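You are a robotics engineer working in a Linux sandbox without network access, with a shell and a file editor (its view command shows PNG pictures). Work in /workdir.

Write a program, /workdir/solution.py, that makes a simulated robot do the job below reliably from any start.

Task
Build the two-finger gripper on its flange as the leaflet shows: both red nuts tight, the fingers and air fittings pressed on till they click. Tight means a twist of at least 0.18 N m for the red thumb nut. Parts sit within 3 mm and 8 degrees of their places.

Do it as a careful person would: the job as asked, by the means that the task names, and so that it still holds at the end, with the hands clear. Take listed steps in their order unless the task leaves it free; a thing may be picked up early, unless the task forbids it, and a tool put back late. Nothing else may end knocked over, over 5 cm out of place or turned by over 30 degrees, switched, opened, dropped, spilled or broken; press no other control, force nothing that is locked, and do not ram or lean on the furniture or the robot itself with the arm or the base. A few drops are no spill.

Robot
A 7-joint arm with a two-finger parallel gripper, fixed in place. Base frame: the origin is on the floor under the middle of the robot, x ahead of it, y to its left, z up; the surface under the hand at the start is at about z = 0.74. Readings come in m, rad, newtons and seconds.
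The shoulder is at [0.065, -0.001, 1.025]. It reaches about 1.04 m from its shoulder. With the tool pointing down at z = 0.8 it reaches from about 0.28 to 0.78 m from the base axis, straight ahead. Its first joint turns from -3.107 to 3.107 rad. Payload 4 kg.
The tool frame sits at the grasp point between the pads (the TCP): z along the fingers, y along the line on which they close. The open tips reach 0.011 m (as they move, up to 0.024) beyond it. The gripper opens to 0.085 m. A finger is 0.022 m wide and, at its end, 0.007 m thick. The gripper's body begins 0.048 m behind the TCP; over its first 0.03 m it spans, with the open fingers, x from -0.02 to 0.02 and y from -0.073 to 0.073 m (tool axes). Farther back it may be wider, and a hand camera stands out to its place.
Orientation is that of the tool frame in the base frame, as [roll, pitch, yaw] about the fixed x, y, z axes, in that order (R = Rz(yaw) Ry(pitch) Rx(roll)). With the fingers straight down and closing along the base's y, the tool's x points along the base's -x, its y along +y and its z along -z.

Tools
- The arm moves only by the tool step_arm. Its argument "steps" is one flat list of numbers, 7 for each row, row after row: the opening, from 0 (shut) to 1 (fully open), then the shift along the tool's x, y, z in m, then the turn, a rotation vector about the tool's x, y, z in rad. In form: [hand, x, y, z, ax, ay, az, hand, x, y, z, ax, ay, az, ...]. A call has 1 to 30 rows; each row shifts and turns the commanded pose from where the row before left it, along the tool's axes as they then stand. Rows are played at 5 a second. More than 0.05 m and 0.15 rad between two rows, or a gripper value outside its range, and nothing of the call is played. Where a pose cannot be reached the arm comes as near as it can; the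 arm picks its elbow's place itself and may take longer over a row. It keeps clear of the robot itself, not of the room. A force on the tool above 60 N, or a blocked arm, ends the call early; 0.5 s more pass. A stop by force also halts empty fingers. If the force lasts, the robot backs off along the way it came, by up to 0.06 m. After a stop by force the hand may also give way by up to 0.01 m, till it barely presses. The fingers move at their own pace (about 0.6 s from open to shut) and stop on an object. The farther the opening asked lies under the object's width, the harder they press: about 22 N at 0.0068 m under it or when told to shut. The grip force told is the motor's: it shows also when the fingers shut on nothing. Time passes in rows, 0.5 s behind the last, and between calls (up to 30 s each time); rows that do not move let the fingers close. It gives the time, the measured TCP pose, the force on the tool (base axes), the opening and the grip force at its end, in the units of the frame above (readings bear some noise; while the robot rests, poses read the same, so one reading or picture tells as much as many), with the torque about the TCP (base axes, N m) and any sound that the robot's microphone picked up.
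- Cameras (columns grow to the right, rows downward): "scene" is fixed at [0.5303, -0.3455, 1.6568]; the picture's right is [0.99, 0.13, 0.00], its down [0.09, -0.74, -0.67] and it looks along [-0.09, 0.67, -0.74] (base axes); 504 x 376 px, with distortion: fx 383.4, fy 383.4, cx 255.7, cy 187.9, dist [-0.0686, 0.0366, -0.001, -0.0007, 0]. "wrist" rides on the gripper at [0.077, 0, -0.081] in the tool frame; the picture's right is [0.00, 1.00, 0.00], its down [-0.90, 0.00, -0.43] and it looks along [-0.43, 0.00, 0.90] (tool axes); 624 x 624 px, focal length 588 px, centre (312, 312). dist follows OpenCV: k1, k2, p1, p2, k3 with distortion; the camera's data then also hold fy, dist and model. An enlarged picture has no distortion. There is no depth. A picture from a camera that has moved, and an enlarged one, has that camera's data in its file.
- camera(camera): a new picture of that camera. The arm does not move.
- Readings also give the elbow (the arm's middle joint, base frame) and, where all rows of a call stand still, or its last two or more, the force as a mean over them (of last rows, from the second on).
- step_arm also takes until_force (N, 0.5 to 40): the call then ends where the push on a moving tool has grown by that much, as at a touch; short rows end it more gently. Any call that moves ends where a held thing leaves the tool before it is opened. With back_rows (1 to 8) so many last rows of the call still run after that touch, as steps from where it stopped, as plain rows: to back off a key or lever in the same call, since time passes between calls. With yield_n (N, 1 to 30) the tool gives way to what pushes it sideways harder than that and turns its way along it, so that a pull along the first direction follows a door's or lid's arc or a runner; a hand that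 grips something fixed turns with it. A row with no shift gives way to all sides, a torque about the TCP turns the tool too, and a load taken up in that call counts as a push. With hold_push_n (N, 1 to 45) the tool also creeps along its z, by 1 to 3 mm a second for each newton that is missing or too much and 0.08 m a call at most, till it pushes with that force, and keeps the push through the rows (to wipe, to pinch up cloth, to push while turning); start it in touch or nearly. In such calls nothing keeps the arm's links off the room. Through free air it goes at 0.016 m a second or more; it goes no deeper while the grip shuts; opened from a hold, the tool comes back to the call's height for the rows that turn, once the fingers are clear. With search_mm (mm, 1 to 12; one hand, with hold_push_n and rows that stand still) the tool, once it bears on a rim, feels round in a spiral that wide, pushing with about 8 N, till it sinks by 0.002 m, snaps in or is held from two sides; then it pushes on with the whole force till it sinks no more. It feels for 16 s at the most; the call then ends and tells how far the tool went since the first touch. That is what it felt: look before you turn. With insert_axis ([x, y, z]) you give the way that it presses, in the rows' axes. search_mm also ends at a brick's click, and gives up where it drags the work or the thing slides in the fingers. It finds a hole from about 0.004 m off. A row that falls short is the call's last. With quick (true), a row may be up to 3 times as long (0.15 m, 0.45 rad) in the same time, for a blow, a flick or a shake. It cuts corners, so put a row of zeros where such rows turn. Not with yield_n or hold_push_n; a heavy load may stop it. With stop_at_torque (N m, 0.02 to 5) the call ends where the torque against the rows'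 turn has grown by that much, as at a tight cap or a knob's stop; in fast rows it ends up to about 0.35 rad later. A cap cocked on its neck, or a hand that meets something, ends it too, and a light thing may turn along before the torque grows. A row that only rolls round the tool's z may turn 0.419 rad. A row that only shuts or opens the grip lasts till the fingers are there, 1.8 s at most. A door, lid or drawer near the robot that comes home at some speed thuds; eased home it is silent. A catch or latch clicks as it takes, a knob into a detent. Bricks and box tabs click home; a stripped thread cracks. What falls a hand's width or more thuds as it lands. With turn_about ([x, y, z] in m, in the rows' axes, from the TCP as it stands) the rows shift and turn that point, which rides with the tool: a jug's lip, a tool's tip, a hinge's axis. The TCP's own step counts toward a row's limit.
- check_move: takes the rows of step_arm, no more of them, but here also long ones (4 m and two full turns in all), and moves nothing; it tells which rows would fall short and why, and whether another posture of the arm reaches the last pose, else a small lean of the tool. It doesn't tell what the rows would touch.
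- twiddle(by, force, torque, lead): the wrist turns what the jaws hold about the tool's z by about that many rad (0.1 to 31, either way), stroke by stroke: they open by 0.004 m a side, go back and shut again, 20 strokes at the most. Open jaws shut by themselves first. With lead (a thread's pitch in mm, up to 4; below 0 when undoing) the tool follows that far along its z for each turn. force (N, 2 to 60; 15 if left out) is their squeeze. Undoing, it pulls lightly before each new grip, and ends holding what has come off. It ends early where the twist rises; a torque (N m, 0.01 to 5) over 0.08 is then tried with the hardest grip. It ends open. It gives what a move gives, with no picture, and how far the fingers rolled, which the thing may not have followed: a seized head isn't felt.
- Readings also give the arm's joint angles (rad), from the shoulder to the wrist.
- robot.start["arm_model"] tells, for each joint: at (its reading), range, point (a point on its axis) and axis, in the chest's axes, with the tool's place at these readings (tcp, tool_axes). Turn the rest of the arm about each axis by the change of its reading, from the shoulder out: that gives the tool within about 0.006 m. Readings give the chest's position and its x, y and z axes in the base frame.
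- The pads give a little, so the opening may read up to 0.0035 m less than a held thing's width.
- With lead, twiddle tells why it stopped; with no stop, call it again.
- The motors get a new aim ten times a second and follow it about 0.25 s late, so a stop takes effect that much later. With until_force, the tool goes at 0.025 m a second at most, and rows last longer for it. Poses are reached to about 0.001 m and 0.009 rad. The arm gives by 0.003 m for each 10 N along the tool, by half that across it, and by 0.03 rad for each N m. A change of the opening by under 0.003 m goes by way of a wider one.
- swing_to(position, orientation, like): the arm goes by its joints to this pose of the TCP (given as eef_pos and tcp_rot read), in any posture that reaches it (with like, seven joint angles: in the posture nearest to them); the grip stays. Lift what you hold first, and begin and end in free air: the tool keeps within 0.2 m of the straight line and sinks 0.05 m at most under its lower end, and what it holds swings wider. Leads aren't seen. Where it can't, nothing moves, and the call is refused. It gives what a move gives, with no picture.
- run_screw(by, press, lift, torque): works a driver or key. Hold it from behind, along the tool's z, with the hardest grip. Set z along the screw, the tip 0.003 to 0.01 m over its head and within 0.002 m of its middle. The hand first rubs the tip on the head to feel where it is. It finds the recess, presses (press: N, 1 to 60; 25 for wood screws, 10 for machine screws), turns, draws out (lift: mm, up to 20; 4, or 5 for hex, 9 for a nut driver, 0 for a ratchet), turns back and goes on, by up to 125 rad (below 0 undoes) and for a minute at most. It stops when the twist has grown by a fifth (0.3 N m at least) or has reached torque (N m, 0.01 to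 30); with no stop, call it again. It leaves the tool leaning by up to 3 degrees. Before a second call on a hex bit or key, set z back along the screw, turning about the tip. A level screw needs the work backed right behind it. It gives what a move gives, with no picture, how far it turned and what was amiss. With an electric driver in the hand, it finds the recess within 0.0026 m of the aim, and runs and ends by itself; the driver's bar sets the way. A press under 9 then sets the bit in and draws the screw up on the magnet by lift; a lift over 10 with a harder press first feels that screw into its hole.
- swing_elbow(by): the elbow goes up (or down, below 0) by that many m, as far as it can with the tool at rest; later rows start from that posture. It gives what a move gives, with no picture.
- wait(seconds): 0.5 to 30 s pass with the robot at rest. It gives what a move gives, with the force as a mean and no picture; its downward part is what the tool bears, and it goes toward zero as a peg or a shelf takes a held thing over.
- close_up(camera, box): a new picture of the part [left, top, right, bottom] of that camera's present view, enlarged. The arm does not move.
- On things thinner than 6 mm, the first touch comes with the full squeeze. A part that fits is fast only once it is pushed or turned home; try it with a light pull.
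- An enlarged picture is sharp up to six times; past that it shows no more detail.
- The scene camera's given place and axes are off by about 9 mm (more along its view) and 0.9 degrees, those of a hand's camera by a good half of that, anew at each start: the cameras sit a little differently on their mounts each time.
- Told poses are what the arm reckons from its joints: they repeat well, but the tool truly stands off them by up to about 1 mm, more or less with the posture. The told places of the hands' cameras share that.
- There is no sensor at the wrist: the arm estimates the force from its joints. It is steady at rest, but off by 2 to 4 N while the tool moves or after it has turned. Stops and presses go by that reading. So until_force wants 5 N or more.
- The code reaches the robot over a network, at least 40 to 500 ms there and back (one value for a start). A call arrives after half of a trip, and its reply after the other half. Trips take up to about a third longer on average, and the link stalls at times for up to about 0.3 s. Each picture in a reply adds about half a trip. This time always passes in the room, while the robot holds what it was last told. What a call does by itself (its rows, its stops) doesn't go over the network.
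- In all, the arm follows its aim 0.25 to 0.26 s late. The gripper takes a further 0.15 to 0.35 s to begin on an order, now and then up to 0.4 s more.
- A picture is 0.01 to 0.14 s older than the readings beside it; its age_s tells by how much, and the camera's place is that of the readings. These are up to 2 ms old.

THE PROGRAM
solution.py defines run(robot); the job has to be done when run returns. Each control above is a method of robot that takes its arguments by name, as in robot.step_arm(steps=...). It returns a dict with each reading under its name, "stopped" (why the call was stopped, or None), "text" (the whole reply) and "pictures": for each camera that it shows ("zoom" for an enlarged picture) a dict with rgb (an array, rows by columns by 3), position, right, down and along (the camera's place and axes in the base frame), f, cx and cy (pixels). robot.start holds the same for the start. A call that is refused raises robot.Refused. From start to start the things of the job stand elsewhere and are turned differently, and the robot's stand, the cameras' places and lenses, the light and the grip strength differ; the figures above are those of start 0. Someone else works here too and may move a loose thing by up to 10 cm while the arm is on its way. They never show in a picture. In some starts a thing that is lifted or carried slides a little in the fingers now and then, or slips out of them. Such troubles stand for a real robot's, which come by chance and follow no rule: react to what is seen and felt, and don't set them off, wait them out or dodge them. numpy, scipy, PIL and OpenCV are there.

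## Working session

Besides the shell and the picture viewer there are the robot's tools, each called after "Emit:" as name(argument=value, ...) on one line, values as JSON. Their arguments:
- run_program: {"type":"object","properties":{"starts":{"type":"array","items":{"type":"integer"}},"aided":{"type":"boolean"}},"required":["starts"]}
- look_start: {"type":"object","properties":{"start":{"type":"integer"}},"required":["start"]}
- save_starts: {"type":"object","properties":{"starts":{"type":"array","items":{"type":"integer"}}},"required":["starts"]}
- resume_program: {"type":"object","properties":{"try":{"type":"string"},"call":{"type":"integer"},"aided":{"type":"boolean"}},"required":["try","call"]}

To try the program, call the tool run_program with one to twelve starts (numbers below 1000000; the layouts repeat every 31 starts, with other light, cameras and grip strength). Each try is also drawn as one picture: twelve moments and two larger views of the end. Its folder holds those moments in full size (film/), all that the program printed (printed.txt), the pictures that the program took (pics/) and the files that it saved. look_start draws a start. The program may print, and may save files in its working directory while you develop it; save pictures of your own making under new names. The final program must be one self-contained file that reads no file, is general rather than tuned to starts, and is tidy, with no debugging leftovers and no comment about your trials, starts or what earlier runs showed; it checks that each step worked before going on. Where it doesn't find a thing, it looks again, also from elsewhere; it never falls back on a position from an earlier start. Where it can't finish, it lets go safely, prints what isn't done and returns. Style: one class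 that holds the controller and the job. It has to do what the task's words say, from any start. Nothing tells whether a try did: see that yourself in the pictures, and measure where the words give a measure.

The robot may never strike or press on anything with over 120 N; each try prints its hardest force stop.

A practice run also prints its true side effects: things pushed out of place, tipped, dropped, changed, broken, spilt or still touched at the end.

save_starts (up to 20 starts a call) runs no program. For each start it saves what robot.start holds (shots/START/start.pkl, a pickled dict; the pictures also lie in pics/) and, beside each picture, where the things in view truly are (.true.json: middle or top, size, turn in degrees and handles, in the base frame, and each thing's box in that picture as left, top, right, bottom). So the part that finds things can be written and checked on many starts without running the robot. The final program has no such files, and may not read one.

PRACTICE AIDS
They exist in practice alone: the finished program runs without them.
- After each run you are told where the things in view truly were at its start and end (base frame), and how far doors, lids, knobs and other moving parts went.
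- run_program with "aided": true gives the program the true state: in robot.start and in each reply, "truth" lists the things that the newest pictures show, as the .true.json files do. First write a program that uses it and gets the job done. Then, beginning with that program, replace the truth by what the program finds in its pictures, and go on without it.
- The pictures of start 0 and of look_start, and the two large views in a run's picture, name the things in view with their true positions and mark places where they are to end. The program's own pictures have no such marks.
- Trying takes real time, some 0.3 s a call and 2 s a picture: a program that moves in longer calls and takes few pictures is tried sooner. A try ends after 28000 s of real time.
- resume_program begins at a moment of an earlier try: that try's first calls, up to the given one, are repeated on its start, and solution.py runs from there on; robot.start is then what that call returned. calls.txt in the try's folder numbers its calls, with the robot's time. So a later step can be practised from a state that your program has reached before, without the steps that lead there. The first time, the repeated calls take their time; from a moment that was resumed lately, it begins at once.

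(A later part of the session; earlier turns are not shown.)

```bash
cd /workdir/dev; cat e_job.py | sed -n 1,420p
```

```text
# ---------------------------------------------------------------- the job

def kind(colours, period, every=180, *pinches, drop=0.0):
    """A kind of thing: its colours, the turn in degrees after which it looks the same, and how it is held.

    A pinch is the point between the fingertips, the line on which they close and the width there;
    it repeats every so many degrees. The part is let go drop mm above its seat.
    """
    return Record(colours=colours.split(), period=period, every=every, pinches=pinches, drop=drop)


X, Y, Z = np.eye(3)
PARTS = {
    "block": kind("brass", 180),
    "housing": kind("steel", 360, 180, ((0, -39.7, 14), Y, 32.5)),
    "cover": kind("blue", 180, 180, *[((x, 0, 6.2), Y, 58) for x in (0, 15, -15, 30, -30)]),
    "nut": kind("red", ROUND, 15, ((0, 0, 11), Y, 25.6), ((0, 0, 7.4), Z, 14.8)),
    "tip": kind("orange", 90, 90, ((0, 0, 11), Y, 20), ((0, 0, 9), Z, 17.9)),
    "pinion": kind("brass", 30, 30, ((0, 0, 10.5), apply(pose(yaw=15 * DEG), Y), 26.5), ((0, 0, 5.6), Z, 11.2),
                   drop=6.3),
    "sensor": kind("green", ROUND, 15, ((0, 0, 28.5), Y, 13.2), ((0, 0, 17), Z, 34)),
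    "fitting": kind("blue brass", 60, 30, ((0, 0, 15.5), Y, 15.5), ((0, 0, 14.5), Z, 28.9)),
    "finger": kind("black", 360, 90, ((0, 0, 27), Y, 15.9), ((0, 0, 24.5), Z, 49)),
    "dowel": kind("black", ROUND, 15, ((0, 0, 15.5), Y, 10), ((0, 0, 9.8), Z, 19.5), drop=1.6),
    "rack": kind("steel", 360, 180, ((20, 0, 18), Y, 8), ((0, 0, 6.5), X, 60), ((-10, 0, 5.6), Z, 11.2)),
}
SNAPPING = "finger", "fitting"


def step_of(name, x, y, z, yaw, entry, host=None):
    """A step of the leaflet: the seat on the flange, how far above it the part first meets
    the others, and the earlier step whose part it has to match."""
    return Record(name=name, seat=pose(x, y, z, yaw * DEG), entry=entry, host=host)


LEAFLET = [
    step_of("housing", 0, 0, 0, 0, 34),
    step_of("pinion", 0, 0, 5.9, 0, 11.7),
    step_of("rack", 6, 18.8, 5.9, 0, 11.7, host=1),
    step_of("rack", -6, -18.8, 5.9, 180, 11.7, host=1),
    step_of("dowel", 42, 0, 5.6, 0, 12),
    step_of("dowel", -42, 0, 5.6, 0, 12),
    step_of("cover", 0, 0, 17.6, 0, 17.8),
    step_of("nut", 68, 0, 25.1, 0, 8.9),
    step_of("nut", -68, 0, 25.1, 0, 8.9),
    step_of("finger", 26, 0, 26.4, 0, 9, host=2),
    step_of("finger", -26, 0, 26.4, 180, 9, host=3),
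    step_of("tip", 26, 0, 63.7, 0, 11.7, host=9),
    step_of("tip", -26, 0, 63.7, 0, 11.7, host=10),
    step_of("fitting", 34, -43, 9.7, 90, 7.9),
    step_of("fitting", -34, -43, 9.7, 90, 7.9),
    step_of("sensor", 0, -43, 5.6, 0, 12),
]

# The points, in the flange's axes, that the hand camera looks at to see the whole work area.
SURVEY = [(0, 90), (-160, 90), (-320, 90), (-320, -90), (-160, -90),
          (0, -90), (170, -90), (350, -90), (400, 110), (200, 90)]
PITCH_RADIUS = 12.0
TOOTH = 2 * np.pi
RACK_PLAY = 0.35
ATTEMPTS = 10


def lookalikes(name, place):
    """The poses that are easily mistaken for this one: whole teeth further on, or with the hexagon turned."""
    shifts = [pose(teeth * TOOTH) for teeth in (-3, -2, -1, 1, 2, 3) if name == "rack"]
    turns = [pose(yaw=angle * DEG) for angle in (-20, -10, 10, 20, 30) if name == "fitting"]
    return [place @ change for change in shifts + turns]


def likeliest_offset(misses):
    """Where a seat most likely is, relative to where it was seen, given the offsets that have missed it."""
    grid = np.mgrid[-20:21, -20:21].reshape(2, -1).T / 10
    chance = np.exp(-np.square(grid).sum(1) / (2 * 0.7 ** 2))
    for miss in misses:
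        chance *= 1 - 0.9 * np.exp(-np.square(grid - miss).sum(1) / (2 * 0.45 ** 2))
    return grid[chance.argmax()]


class Builder:
    """Controls the arm and does the job."""

    def __init__(self, robot):
        self.robot = robot
        pieces = shapes()
        pieces["covered"] = pieces["housing"] + [(low + 17.6 * UP, high + 17.6 * UP, colour)
                                                 for low, high, colour in pieces["cover"]]
        self.models = {name: solid(some) for name, some in pieces.items()}
        self.rests = {name: resting_poses(self.models[name], PARTS[name].period) for name in PARTS}
        self.read(robot.start)
        self.aim, self.gap = self.hand, 85.0
        self.camera = inverse(self.hand) @ told_camera(robot.start["pictures"]["wrist"])
        self.base = self.table = self.held = None
        self.built, self.loose, self.furniture = [], [], np.zeros((0, 3))
        self.goal, self.shunned, self.vain, self.clicked = self.hand, [], [], False

    # ----- moving

    def read(self, reply):
        self.reply = reply
        self.hand = frame(Rotation.from_euler("xyz", reply["tcp_rot"]).as_matrix(), np.array(reply["eef_pos"]) * 1000)
        self.width = reply["finger_gap"] * 1000
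        if "snap" in str(reply.get("heard")) or "pop" in str(reply.get("heard")):
            self.clicked = str(reply["heard"]).rfind("snap") > str(reply["heard"]).rfind("pop")

    def play(self, poses, **options):
        """Takes the hand through the poses, a row for each. True if it ended at a touch that was asked for."""
        self.goal = poses[-1]
        for first in range(0, len(poses), 30):
            path, rows = [self.aim] + poses[first:first + 30], []
            for before, after in zip(path, path[1:]):
                step = inverse(before) @ after
                rows += [self.gap / 85, *step[:3, 3] / 1000, *turn_between(np.eye(4), step)]
            self.read(self.robot.step_arm(steps=[float(v) for v in rows], **options))
            stop = self.reply["stopped"]
            if stop and "as was asked" not in stop:
                self.aim = self.hand
                raise RuntimeError(stop)
            self.aim = path[-1] if not stop else min(
                (blend(a, b, t) for a, b in zip(path, path[1:]) for t in np.linspace(0, 1, 6)),
                key=lambda p: np.linalg.norm(p[:3, 3] - self.hand[:3, 3]))
            if self.held and self.width < self.held.width / 2:
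                raise RuntimeError("it slipped out of the fingers")
            if stop:
                return True
        return False

    def move(self, *goals, stride=40.0):
        """Moves through free air in straight lines, and comes to rest."""
        poses = [self.aim]
        for goal in goals:
            poses += path_between(poses[-1], goal, stride)
        self.play(poses[1:] + poses[-1:] * 2)
        short = np.linalg.norm(self.hand[:3, 3] - self.aim[:3, 3]) + 50 * angle_between(self.hand, self.aim)
        self.aim = blend(self.aim, self.hand, 1.0 if short > 3 else 0.8)
        if short > 12:
            raise RuntimeError("the arm fell short of a pose")

    def feel(self, goal, stride=1.0, force=8.0):
        """Moves towards the goal until the push has grown by force. True if it has."""
        return self.play(path_between(self.aim, goal, stride), until_force=force)

    def grip(self, gap):
        self.gap = float(np.clip(gap, 0, 85))
        self.play([self.aim])

    def unwind(self):
        """Turns the wrist back to the middle of its range."""
        self.play([self.aim @ pose(yaw=angle) for angle in np.linspace(0, self.reply["joint angles"][6], 10)[1:]])

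    def swing(self, joints):
        """Keeps the hand's pose and takes the posture that is nearest to the joint angles."""
        angles = Rotation.from_matrix(self.aim[:3, :3]).as_euler("xyz")
        self.read(self.robot.swing_to(position=(self.aim[:3, 3] / 1000).tolist(), orientation=angles.tolist(),
                                      like=[float(angle) for angle in joints]))

    def straighten(self):
        """Takes the hand up and out of a strained pose, and brings a wrist that has flipped or wound up back."""
        with suppress(RuntimeError):
            self.move(raised(self.aim, np.clip(TABLE + 200 - self.aim[2, 3], 0, 60)), stride=10)
        joints, bearing = self.reply["joint angles"], azimuth(self.aim[:3, 3])
        if abs(joints[4]) > 130 * DEG or joints[5] < 0:
            bearing = min(bearing, 30 * DEG)
            with suppress(RuntimeError):
                self.move(raised(self.aim, 60), hand_at(apply(pose(yaw=bearing), (450, 0, TABLE + 330))))
            self.swing(np.r_[bearing, self.robot.start["joint angles"][1:6], 0])
        elif abs(joints[6]) > 150 * DEG:
            self.unwind()
        if strain(self.aim):
            reach = np.clip(np.hypot(*self.aim[:2, 3]), 450, 700)
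            self.move(hand_at(apply(pose(yaw=bearing), (reach, 0, TABLE + 200))), stride=25)

    def spare_elbow(self, goal):
        """Swings the elbow, where need be, so that it stays clear of the mast on the robot's stand."""
        joints = np.array(self.reply["joint angles"])
        swivel = joints[2] - np.array([0, 0.26 * (attitude(goal)[1] - attitude(self.aim)[1])])
        limit = 1.3 * (62 * DEG - max(azimuth(wrist_of(hand) + SHOULDER) for hand in (self.aim, goal)))
        change = min(max(0, -80 * DEG - swivel.min()), limit - swivel.max())
        if abs(change) > 3 * DEG:
            joints[[0, 2]] += (change + np.sign(change) * 5 * DEG) / 0.6
            try:
                self.swing(joints)
            except self.robot.Refused:
                self.read(self.robot.swing_elbow(by=0.03))

    def outline(self, gap):
        """Boxes round the hand and what it holds."""
        if not self.held:
            return hand_boxes(gap)
        corners = apply(self.held.place, self.models[self.held.name].hull)
        return np.vstack([hand_boxes(self.held.width), np.r_[corners.min(0), corners.max(0)]])

    def travel(self, goal):
        """Goes up, across above everything that stands on the table, and down to the goal."""
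        boxes, points = self.outline(self.gap), self.obstacles()
        hanging = max(-(boxes.reshape(-1, 2, 3) * end[2, :3]).min(1).sum(1).min() for end in (self.aim, goal))
        for height in TABLE + hanging + np.arange(60, 300, 15):
            up, over = (raised(end, max(0, height - end[2, 3])) for end in (self.aim, goal))
            if all(clearance(hand, boxes, points) > 10 for hand in path_between(up, over, 15)):
                break
        if np.linalg.norm(goal[:2, 3] - self.aim[:2, 3]) < 15 and angle_between(self.aim, goal) < 0.15:
            return self.move(goal, stride=20)
        self.move(up, stride=25)
        self.spare_elbow(goal)
        self.move(over, goal, stride=30 if self.held else 40)

    def clear_above(self, hand, least=60):
        """The first pose, at least so far above this one, in which the open hand is well clear."""
        points = self.obstacles()
        return raised(hand, next((by for by in range(least, 150, 10)
                                  if clearance(raised(hand, by), hand_boxes(85), points) > 8), 150))

    # ----- looking

    def look(self):
        view = view_of(self.robot.camera(camera="wrist")["pictures"]["wrist"], self.hand @ self.camera)
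        view.fingers = [(solid(pads(self.width) + links(self.width), spacing=30), self.hand)]
        return view

    def closer(self, view, points):
        """The view and, if the points fill little of it, an enlarged picture of them."""
        pixels = np.clip(project(view, points), 0, 623)
        half = int(max(np.ptp(pixels, axis=0).max() / 2 + 16, 52))
        if half > 240:
            return [view]
        u, v = np.clip((pixels.min(0) + pixels.max(0)) / 2, half, 624 - half).astype(int).tolist()
        reply = self.robot.close_up(camera="wrist", box=[u - half, v - half, u + half, v + half])
        zoom = view_of(reply["pictures"]["zoom"], view.camera)
        zoom.fingers = view.fingers
        return [view, zoom]

    def look_at(self, target, distance=400.0):
        """A view of the target from above, and from a distance that keeps the hand over the leaflet."""
        hands = []
        for tilt in sorted(range(0, 70, 5), key=lambda tilt: abs(tilt - 26)):
            hand = leaning_out(target, tilt * DEG)
            hand = pose(*target - apply(hand @ self.camera, distance * UP)) @ hand
            hands.append(raised(hand, max(0, TABLE + distance - 110 - hand[2, 3])))
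        self.gap = 85.0
        self.travel(self.clear_above(min(hands, key=strain), 0))
        return self.look()

    def calibrate(self, view):
        """Finds how the camera truly sits on the hand, from where it sees the pads. True if that is clear."""
        model, spread, view.fingers = solid(pads(self.width)), (5, 5, 5, DEG, DEG, DEG), []
        tries = search(model, [pose(*depth * view.camera[:3, 2]) @ self.hand for depth in range(-30, 31, 3)],
                       view, 15, 0.7, level=False)
        best = max((fit(model, place, [view], spread=spread) for place in tries), key=lambda r: r.score)
        corners = apply(best.place, model.hull)
        zooms = [self.closer(view, corners[side * model.hull[:, 1] > 0])[-1] for side in (1, -1)]
        best = fit(model, best.place, [view] + zooms, spread=spread)
        if best.score > 0.7:
            self.camera = inverse(best.place) @ view.camera
        return best.score > 0.7

    def find_flange(self):
        """Finds the flange roughly, in the scene picture or else from the hand, then closely."""
        if abs(self.reply["joint angles"][6] - attitude(self.aim)[1]) > np.pi:
            self.unwind()
        picture = self.robot.close_up(camera="scene", box=[0, 0, 504, 376])["pictures"]["zoom"]
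        for angle in None, 40, 0, 80, -40:
            view = view_of(picture, told_camera(picture)) if angle is None else self.look_at(
                apply(pose(yaw=angle * DEG), (600, 0, TABLE)), 550)
            contrast, rough = spot_flange(view)
            backdrops = apply(rough, [(x, 90, -16) for x in (0, 120, -120)])
            if contrast < 0.5 or not any(self.calibrate(self.look_at(spot)) for spot in backdrops):
                continue
            views = [self.look_at(apply(rough, (x, y, -16))) for x, y in ((-40, -60), (60, 40))]
            found = recognise(self.models["flange"], [rough @ pose(yaw=a * DEG) for a in range(-8, 9, 2)], views, 40)
            if found.score > 0.6:
                self.base = fit(self.models["flange"], found.place, views).place
                return
        raise RuntimeError("the flange was not found")

    def lying_at(self, name, spot, views, others, rests):
        """For each of the resting poses, the best fit of a part that lies so near the spot."""
        model = self.models[name]
        return [recognise(model, all_round(spot, rest, PARTS[name].period, 6 if model.radius > 50 else 10),
                          views, 10 + min(model.radius / 2, 28), others) for rest in rests]

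    def is_new(self, name, result):
        """Whether a fit is neither a known thing nor a faint likeness that was looked into in vain."""
        model = self.models[name]
        middles = [apply(at, model.middle) for body, at in self.things() if body is model]
        middles += [middle for other, middle in self.vain if other == name and result.score < 0.8]
        return all(np.linalg.norm(middle - apply(result.place, model.middle)) > model.radius / 2 for middle in middles)

    def survey(self, round_):
        """Looks over the table for the parts. Later rounds look from elsewhere, and allow for a fallen part."""
        shift = 45 * np.array([np.cos(2.4 * round_), np.sin(2.4 * round_)]) * (round_ > 0)
        views = [self.look_at(apply(self.base, (*shift + spot, -16))) for spot in SURVEY]
        earlier = [part for part in self.loose if not part.propped]
        self.table, self.loose, faint = chart(views, self.base), [], None
        needed = [step.name for step in LEAFLET[len(self.built):]] + ["block"]
        for name, about in PARTS.items():
            model, wanted, known = self.models[name], needed.count(name), self.things()
            fallen = round_ > 0 and name == needed[0]
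            spots = likely_spots(self.table, about.colours, model.radius, known, wanted + 6 + round_) if wanted else []
            rests = self.rests[name] if fallen else self.rests[name][:1]
            found = [likeliest(self.lying_at(name, (*spot[:2], TABLE), views, known, rests)) for spot in spots]
            found = sorted((result for result in found if result.score > 0.6), key=lambda result: -result.score)
            for result in found:
                unmoved = any(np.linalg.norm((part.place - result.place)[:3, 3]) < 4 for part in earlier)
                if wanted and (result.score > 0.74 or unmoved or not fallen) and self.is_new(name, result):
                    wanted -= 1
                    self.loose.append(Record(name=name, place=on_table(model, result.place), propped=False))
                    self.seen(name, result)  # DEV
            if wanted and fallen:
                faint = [apply(result.place, model.middle) for result in found if self.is_new(name, result)]
        self.map_unknown()
        if faint is not None:
            self.find_propped(LEAFLET[len(self.built)], faint, views, round_)
            self.map_unknown()

    def map_unknown(self):
        """Notes what else the chart shows, besides the known things."""
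        self.free = self.table.top & ~taken(self.table, self.things())
        self.furniture = furniture(self.table, self.things())

    def look_round(self, spot, round_=0, distance=230):
        """Yields three close views of a spot, from different sides."""
        for k in range(3):
            yield self.look_at(apply(pose(*spot, round_ + k * 120 * DEG), (50, 0, 0)), distance)

    def propped_at(self, name, spot, views, round_):
        """The best fit of a part that lies near the spot at any tilt."""
        model, period = self.models[name], PARTS[name].period
        for view in views:
            view.ignored = morph(outlines(view, self.things()), cv2.MORPH_DILATE, 5)
        scattered = unit(np.random.default_rng(round_).normal(size=(600, 3)))
        downs = [*(-rest[2, :3] for rest in self.rests[name]), *scattered]
        downs = distinct([down for down in downs if down[2] < 0.1 or not is_reversible(model)], period)
        places = [place for down in downs for place in all_round(spot, lying(model, down), period, 15)]
        places = [pose(*spot - apply(place, model.middle)) @ place for place in places]
        results = [recognise(model, [raised(place, depth) for place in places], views, 10 + 0.7 * model.radius,
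                             self.things(), True) for depth in range(-16, 8 + int(model.radius), 8)]
        self.note("propped " + name, best_of(results), model, views, pose(*spot))  # DEV
        return likeliest([result for result in results if self.is_new(name, result)] or results)

    def confirm(self, name, guess, round_):
        """Takes a propped part among the loose ones if views from all round bear the guess out. True if they do.

        A part may look much the same from several sides, so it is also tried turned by quarters.
        """
        model, others = self.models[name], self.things()
        middle = apply(guess.place, model.middle)
        views = list(self.look_round(middle, round_ + 1))
        rivals = [guess.place] + [turned_about(guess.place, middle, angle * DEG * axis)
                                  for axis, angle in product(guess.place[:3, :2].T, (90, 180, 270))
                                  if not is_reversible(model)]
        found = likeliest([recognise(model, [place], views, 0, others, True) for place in rivals])
        self.note("confirm " + name, found, model, views, guess.place)  # DEV
        if found.score < 0.55 or found.score + guess.score < 1.3:
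            self.vain.append((name, middle))
            return False
        place = fit(model, found.place, views, others, spread=(2, 2, 2, 5 * DEG, 5 * DEG, 5 * DEG)).place
        self.loose.append(Record(name=name, place=place, propped=True))
        return True

    def find_propped(self, step, faint, views, round_):
        """Looks closely for a fallen part: on the assembly, against another thing, or where it was faintly seen."""
        model, guesses = self.models[step.name], []
        close = list(self.look_round(apply(self.base, (0, -10, 25)), round_, 250))
        self.refit_base(close[0])
        middle = footprints(self.table, self.assembly(), 15)
        beside = footprints(self.table, self.things(), 20) & ~middle & morph(self.table.top, cv2.MORPH_ERODE, 30 / CELL)
        on_top = [*odd_spots(self.table, middle, close, self.things(), model.radius)[:3],
                  apply(self.base @ step.seat, model.middle)]
        around = [*faint[:2], *odd_spots(self.table, beside, views, self.things(), model.radius)[:2]]
        for k, spot in enumerate(on_top + around):
            views = close if k < len(on_top) else list(self.look_round(spot, round_))
            guess = self.propped_at(step.name, spot, views, round_)
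            if guess.score < 0.7:
                guesses.append(guess)
            elif self.is_new(step.name, guess) and self.confirm(step.name, guess, round_):
                return
        for guess in sorted(guesses, key=lambda guess: -guess.score)[:2]:
            if guess.score > 0.5 and self.is_new(step.name, guess) and self.confirm(step.name, guess, round_):
                return

    def assembly(self, but=None):
        if self.base is None:
            return []
        return [(self.models["flange"], self.base)] + [(self.models[part.name], self.base @ part.place)
                                                       for part in self.built if part is not but]

    def things(self, but=None):
        return self.assembly() + [(self.models[part.name], part.place) for part in self.loose if part is not but]

    def obstacles(self, near=None, but=None):
        points = np.vstack([self.furniture] + [apply(place, model.dots) for model, place in self.things(but)])
        if near is None:
            return points
        return points[np.linalg.norm(points[:, :2] - near[:2], axis=1) < 180 + 2.5 * (points[:, 2] - TABLE)]

    def refit_base(self, view, others=()):
        """Fits the big parts of the assembly, which tell best where it is."""
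        names = [part.name for part in self.built]
        model = self.models["covered" if "cover" in names else "housing" if names else "flange"]
        small = [thing for thing, name in zip(self.assembly()[1:], names) if name not in ("housing", "cover")]
        result = fit(model, self.base, [view], [*others, *small], slack=2, most=900,
                     spread=(0.7, 0.7, 0.3, 0.1 * DEG, 0.1 * DEG, 0.3 * DEG))
        self.note("base", result, model, [view], self.base)  # DEV
        if result.score > 0.5:
            self.base = result.place

    def refit_built(self, part, place, views, others=(), spread=(0.5, 0.5, 2, DEG, DEG, 3 * DEG)):
        """Fits a part of the assembly, from a pose and to a pose that are both in the flange's axes."""
        spread = np.array(spread) * [1, 1, 1, 1, 1, 1 if PARTS[part.name].period > ROUND else 0.01]
        result = fit(self.models[part.name], self.base @ place, views, [*others, *self.assembly(part)],
                     spread=spread, axes=self.base[:3, :3])
        self.note("built " + part.name, result, self.models[part.name], views, self.base @ part.place, self.base[:3, :3])  # DEV
        result.place = inverse(self.base) @ result.place
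        return result

    # ----- planning

    def awkward(self, hand, gap, points):
```

```bash
cd /workdir/dev; cat e_job.py | sed -n 420,700p
```

```text
    def awkward(self, hand, gap, points):
        """How hard a pose of the hand among the points is; infinite if it cannot be taken."""
        pad, rest = lowest(hand, gap)
        if hand[2, 2] > -0.45 or pad < TABLE - 7 or rest < TABLE + 5 or strain(hand) or strain(raised(hand, 60)):
            return np.inf
        room = clearance(hand, hand_boxes(gap), points)
        failures = sum(np.linalg.norm(hand[:2, 3] - other[:2, 3]) < 25 and np.abs(hand - other)[:3, :3].max() < 0.2
                       for other in self.shunned)
        lean, roll = attitude(hand)
        cost = max(0, 4 - room) ** 2 + 2 * max(0, TABLE - pad) + np.linalg.norm(lean) / DEG / 5 + abs(roll) / 4
        return cost + 8 * failures if room > -0.5 else np.inf

    def holds(self, part, shifts=(0, -4, 4, -7, 7)):
        """The ways to take a part where it lies, the easiest first. place is the part's pose in the hand.

        The pinch lies 5 mm behind the ends of the pads, less where the ground is in the way, and
        one of the shifts off their middle.
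        """
        model, about = self.models[part.name], PARTS[part.name]
        near, own = self.obstacles(part.place[:3, 3], part), apply(part.place, model.dots)
        floor, found = own[:, 2].min(), []
        pitches = range(-45, 46, 15) if model.radius > 50 else range(-60, 61, 15)
        for rank, (point, line, width) in enumerate(about.pinches):
            lines = [line, -line] if line[2] else [apply(pose(yaw=a * DEG), line) for a in range(0, 360, about.every)]
            for closing, pitch, shift in product(lines @ part.place[:3, :3].T, pitches, shifts):
                bank = np.arcsin(np.clip(closing[2], -1, 1))
                if abs(bank) > (40 if part.propped else 27) * DEG:
                    continue
                hand = (pose(*apply(part.place, point), azimuth(closing) - np.pi / 2) @ turn(bank * X)
                        @ turn(pitch * DEG * Y) @ pose(shift, 0, tip_reach(width) - 5) @ DOWN)
                hand = raised(hand, max(0, floor + 1 - lowest(hand, width)[0]))
                x, y, z = apply(inverse(hand) @ part.place, point)
                cover = min(11 - abs(x), tip_reach(width) - z)
                for gap, narrow in ((width + 10, 0), (width + 5, 2)) if cover > 1.5 and abs(y) < 1.5 else ():
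                    cost = narrow + rank + 3 * (5 - cover) + abs(bank / DEG) + abs(shift) / 2
                    cost += self.awkward(hand, gap, near)
                    if cost < np.inf and clearance(hand, hand_boxes(gap), own) > 0:
                        found.append(Record(name=part.name, place=inverse(hand) @ part.place, point=point,
                                            width=width, gap=gap, cost=cost))
        return sorted(found, key=lambda hold: hold.cost)

    def seating_cost(self, hold, seat, entry, points):
        """How hard it is to put a part that is held so into the seat, with a free view of it."""
        hand = self.base @ raised(seat, PARTS[hold.name].drop - 1.5 * (hold.name in SNAPPING)) @ inverse(hold.place)
        lean = np.arccos(np.clip(-hold.place[2, 2], -1, 1)) / DEG
        if lean > 50 or hold.name == "nut" and (lean > 4 or np.hypot(*apply(hold.place, hold.point)[:2]) > 2):
            return np.inf
        cost = self.awkward(hand, hold.width + 5, points)
        if cost < np.inf:
            eye, hull = raised(hand @ self.camera, entry + 12)[:3, 3], self.models[hold.name].hull[::8]
            sight = apply(self.base @ raised(seat, entry + 12), hull) - eye
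            cost += 6 * sum((cast(body, at, eye, unit(sight))[0] < np.linalg.norm(sight, axis=1)).mean()
                            for body, at in self.assembly()[8:])
        return cost

    def plan_seating(self, holds, step):
        """The best of the holds for a step, with the seat turned to suit it, or None."""
        points, costs, best = self.obstacles(apply(self.base, step.seat[:3, 3])), {}, Record(cost=np.inf)
        for hold in takewhile(lambda hold: hold.cost < best.cost, holds):
            for spin in range(0, 360, PARTS[step.name].period):
                seat = step.seat @ pose(yaw=spin * DEG)
                key = tuple(np.round((seat @ inverse(hold.place))[:3] * [20, 20, 20, 1]).flat)
                if key not in costs:
                    costs[key] = self.seating_cost(hold, seat, step.entry, points)
                if hold.cost + costs[key] < best.cost:
                    best = Record(cost=hold.cost + costs[key], hold=hold, seat=seat)
        return best if best.cost < np.inf else None

    def free_spots(self, radius):
        """A few points of the table, the best first, with room round them and in easy reach."""
        cells, spots = self.table.cells, []
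        room = ndimage.distance_transform_edt(self.free & ~footprints(self.table, self.things(), 2)) * CELL
        merit = (np.minimum(room, radius + 55) - 0.02 * np.linalg.norm(cells - self.base[:3, 3], axis=2)
                 - np.maximum(0, np.abs(np.hypot(cells[..., 0], cells[..., 1]) - 630) - 70) / 2)
        for _ in range(4):
            spots.append(cells[np.unravel_index(merit.argmax(), merit.shape)] * [1, 1, 0] + TABLE * UP)
            merit[np.linalg.norm(cells - spots[-1], axis=2) < 60] = -np.inf
        return spots

    def parkings(self, holds, rest, spot):
        """For each turn on a spot of the table, the best of the holds to set a part down in a resting pose."""
        points, tried, best = self.obstacles(spot), set(), {}
        period = 360 if rest[2, 2] > 0.99 else PARTS[holds[0].name].period
        spins = [rest @ pose(yaw=angle * DEG) for angle in range(0, 360, period)]
        for hold in holds:
            slopes = [(spun @ inverse(hold.place))[2] for spun in spins]
            k = min(range(len(spins)), key=lambda k: (round(abs(slopes[k][1]), 1), slopes[k][2]))
            key = hold.width, *np.round(slopes[k] * [20, 20, 20, 1])
            for yaw in range(0, 360, 30) if key not in tried and abs(slopes[k][1]) < 0.5 else ():
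                place, least = pose(*spot, yaw * DEG) @ spins[k], best[yaw].cost if yaw in best else np.inf
                cost = hold.cost + 10 * abs(place[:2, 2] @ unit(spot[:2]))
                if cost < least:
                    cost += self.awkward(place @ inverse(hold.place), hold.width + 10, points)
                if cost < least:
                    best[yaw] = Record(cost=cost, hold=hold, seat=None, place=place)
            tried.add(key)
        return sorted(best.values(), key=lambda plan: plan.cost)

    def plan_parking(self, holds, least=None):
        """The best way to set a part down as upright as it can be (at least so much), or None.

        A part that lies head down is turned by a quarter, from where it tips onto its foot.
        One that has to stay lying is laid so that the next grip can get it more upright.
        """
        if not holds:
            return None
        name, model = holds[0].name, self.models[holds[0].name]
        rests = self.rests[name] + [lying(model, unit(rest[2, 2] * rest[2, :3] - UP))
                                    for rest in self.rests[name] if -0.9 < rest[2, 2] < -0.2]
        rests = [rest for rest in rests if least is None or rest[2, 2] > least]
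        rests.sort(key=lambda rest: -round(rest[2, 2], 1))
        for rest, spot in product(rests, self.free_spots(model.radius)):
            for plan in self.parkings(holds, rest, spot)[:4]:
                if rest[2, 2] > 0.85 or least is not None or self.plan_parking(
                        self.holds(Record(name=name, place=plan.place, propped=False)), rest[2, 2] + 0.3):
                    return plan
        return None

    def plan_dropping(self, hold):
        """The plan to set a part down on a free spot just as it hangs in the hand."""
        model = self.models[hold.name]
        place = on_table(model, hand_at(self.free_spots(model.radius)[0]) @ hold.place)
        return Record(cost=hold.cost, hold=hold, seat=None, place=place)

    def plan(self, part, step):
        """How to take a part: straight to its seat, else to a better place on the table; None if neither."""
        for shifts in ((0,), (-4, 4, -7, 7)) if part.place[2, 2] > 0.99 else ():
            holds = self.holds(part, shifts)
            plan = self.plan_seating(holds, step) or self.plan_parking(holds, 0.99)
            if plan:
                return plan
        holds = self.holds(part)
        return self.plan_parking(holds) or (self.plan_dropping(holds[0]) if holds and part.propped else None)

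    def behind(self, part, way):
        """Yields poses of the shut hand from which it can push a part one way, each with its cost."""
        model = self.models[part.name]
        dots, middle = apply(part.place, model.dots), apply(part.place, model.middle)
        across, floor = (dots - middle) @ np.cross(UP, way), dots[:, 2].min() + 1
        leans, rolls = ((0,), (0, 45, -45, 90)) if part.propped else ((0, 20, 35, 45, 55), (0,))
        for share, height in product((0.7, -0.7, 0.4, -0.4, 0), np.linspace(floor, dots[:, 2].max() - 3, 4)):
            edge = dots[(np.abs(across - share * np.abs(across).max()) < 8) & (dots[:, 2] > height + 2)]
            for lean, roll in product(leans, rolls) if len(edge) else ():
                spot = edge[(edge @ way).argmin()] - 15 * way
                hand = leaning_out(spot, lean * DEG) @ pose(z=5 - tip_reach(0), yaw=roll * DEG)
                cost = height - floor + (10 * abs(share) if part.propped else -spot @ way / 2 - 40 * abs(share))
                yield raised(hand, height - lowest(hand, 0)[0]), cost

    def pushes(self, part):
        """Yields the ways to push a part: a propped one into the open, else its nearer end towards the robot."""
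        model, things = self.models[part.name], self.things(part)
        middle = apply(part.place, model.middle)
        others, points = self.obstacles(middle, part), self.obstacles(middle)
        for bearing in range(0, 360, 15) if part.propped else [0]:
            way = apply(pose(yaw=bearing * DEG), -unit(np.r_[middle[:2], 0]))
            jam = sum(overlap(model, pose(*by * way + 2 * UP) @ part.place, things) for by in range(6, 50, 8))
            room = np.linalg.norm((others - middle - 45 * way)[:, :2], axis=1).min(initial=60)
            for hand, cost in self.behind(part, way):
                cost += self.awkward(hand, 0, points)
                free = list(takewhile(lambda by: self.awkward(pose(*by * way) @ hand, 0, others) < np.inf,
                                      (15, 30, 45, 60) if cost < np.inf else ()))
                if len(free) > 1:
                    yield Record(cost=cost + 100 * jam - room - free[-1], hand=hand, shift=free[-1] * way)

    # ----- handling

    def look_before(self, part, plan):
        """A close view of a part: from above the planned grip if that is steep enough."""
        ready = self.clear_above(part.place @ inverse(plan.hold.place)) if plan else None
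        if ready is None or ready[2, 2] > -0.85:
            return self.look_at(apply(part.place, self.models[part.name].middle), 200)
        self.gap = 85.0
        self.travel(ready)
        return self.look()

    def inspect(self, part, view):
        """Updates the pose of a part on the table from a close view. True if it lies about as it was thought to."""
        model, before, others = self.models[part.name], part.place, self.things(part)
        middle = apply(before, model.middle)
        spins = [0] if PARTS[part.name].period == ROUND and abs(before[2, 2]) > 0.99 else range(-9, 10, 3)
        turned = [turned_about(before, middle, spin * DEG * UP) for spin in spins]
        guesses = [recognise(model, turned, [view], 12, others),
                   *self.lying_at(part.name, (*middle[:2], TABLE), [view], others, self.rests[part.name])]
        guesses += [recognise(model, [place], [view], 0, others)
                    for place in [before, *lookalikes(part.name, best_of(guesses).place)]]
        guess = best_of(guesses)
        self.note("guess " + part.name + str([round(float(g.score), 2) for g in guesses]), guess, model, [view], before)  # DEV
        fits = []
        if guess.score > 0.55:
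            views = self.closer(view, apply(guess.place, model.hull))
            spread = 2, 2, 0.05, 0.02 * DEG, 0.02 * DEG, 3 * DEG if len(spins) > 1 else FIXED
            fits = [fit(model, rival.place, views, others, spread=spread, prior=on_table(model, rival.place))
                    for rival in guesses if rival.score > guess.score - 0.2]
        found = fits and likeliest(fits, lambda result: 1 + 0.15 * (angle_between(before, result.place) < 0.2))
        if found: self.note("loose " + part.name + str([(round(float(g.score), 2), g.count) for g in fits]).replace(" ", ""), found, model, views, before)  # DEV
        if not found or found.score < 0.55:
            self.vain.append((part.name, middle))
            raise RuntimeError("it is not where it was seen")
        part.place = found.place
        return (np.linalg.norm(apply(part.place, model.middle) - middle) < 3
                and angle_between(before, part.place) < 0.1)

    def lower(self, goal):
        """Comes straight down to the goal, the last part of the way by feel."""
        self.move(raised(goal, self.aim[2, 3] - goal[2, 3]), raised(goal, 30))
        if self.feel(goal, stride=4, force=10) and self.hand[2, 3] > goal[2, 3] + 2:
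            raise RuntimeError("the fingers met something on their way down")

    def pick(self, part, hold):
        goal = part.place @ inverse(hold.place)
        self.gap = hold.gap
        if np.linalg.norm(goal[:2, 3] - self.aim[:2, 3]) > 15 or angle_between(self.aim, goal) > 0.15:
            self.travel(self.clear_above(goal))
        self.lower(goal)
        self.grip(0)
        if abs(self.width - hold.width) > 2.5:
            raise RuntimeError("the fingers did not close on it")
        shift = apply(inverse(self.hand) @ part.place, hold.point) - apply(hold.place, hold.point)
        hold.place = pose(shift[0], 0, shift[2]) @ hold.place
        self.held = hold
        self.loose = [other for other in self.loose if other is not part]

    def release(self, room):
        """Opens the fingers by so many mm and withdraws them upwards."""
        width, self.held = self.held.width, None
        self.grip(width + room)
        self.move(raised(self.aim, 20), self.clear_above(self.aim), stride=10)

    def measure(self):
        """Looks how the held part sits in the fingers, where it may have slid. The view, or None if unclear."""
        held, model, view = self.held, self.models[self.held.name], self.look()
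        axes, place, others = self.hand[:3, :3], self.hand @ self.held.place, self.assembly()
        corners, pivot = apply(place, model.hull), apply(place, held.point)
        views = self.closer(view, np.vstack([corners + 4 * axes[:, 0], corners - 4 * axes[:, 0]]))
        unmoved = fit(model, place, views, others, spread=(1.5, FIXED, 0.1, FIXED, 2 * DEG, FIXED), axes=axes)
        slid, starts = [unmoved], lookalikes(held.name, place)
        for depth in -6, -3, 0, 3, 6:
            places = [pose(*depth * view.camera[:3, 2]) @ turned_about(place, pivot, tilt * DEG * axes[:, 1])
                      for tilt in range(-30, 31, 5)]
            starts += search(model, places, views[-1], 8, 0.5, level=False, keep=1)
        slid += [fit(model, start, views, others, most=200, spread=(3, 0.5, 3, FIXED, 5 * DEG, FIXED), axes=axes)
                 for start in starts]
        spread = 1.5, 0.3, 0.1, 0.5 * DEG, 2 * DEG, DEG if PARTS[held.name].period > ROUND else FIXED
        found, slid = (fit(model, rough.place, views, others, 0.2, spread, axes) for rough in (unmoved, best_of(slid)))
        self.note("held " + held.name, found, model, views, place, axes)  # DEV
        if slid.score > found.score + 0.1:
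            found = slid
            self.note("slid " + held.name, found, model, views, place, axes)  # DEV
        if found.score < 0.35:
            return None
        held.place = inverse(self.hand) @ found.place
        return view

    def park(self, plan=None):
        """Sets the held part down on a free spot of the table."""
        self.held.cost, name = 0.0, self.held.name
        place = (plan or self.plan_parking([self.held]) or self.plan_dropping(self.held)).place
        self.travel(raised(place, 30) @ inverse(self.held.place))
        self.measure()
        if self.awkward(place @ inverse(self.held.place), self.held.width + 10, self.obstacles()) == np.inf:
            place = on_table(self.models[name], self.hand @ self.held.place)
        self.move(raised(place, 15) @ inverse(self.held.place), stride=10)
        self.feel(raised(place, -10) @ inverse(self.held.place), force=6)
        self.release(10)
        self.loose.append(Record(name=name, place=place, propped=False))

    def shove(self, part):
        """Pushes a part that cannot be gripped where it lies with the shut fingers, and looks for it again."""
        push = min(self.pushes(part), key=lambda push: push.cost, default=None)
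        self.pushed(part, push)  # DEV
        if not push:
            raise RuntimeError("the fingers cannot get at it")
        self.gap = 0.0
        self.travel(self.clear_above(push.hand))
        self.shunned.append(push.hand)
        self.lower(push.hand)
        self.feel(pose(*push.shift) @ push.hand, stride=4, force=15)
        back = pose(*-3 * unit(push.shift)) @ self.aim
        self.move(back, self.clear_above(back), stride=15)
        self.survey(1)
```

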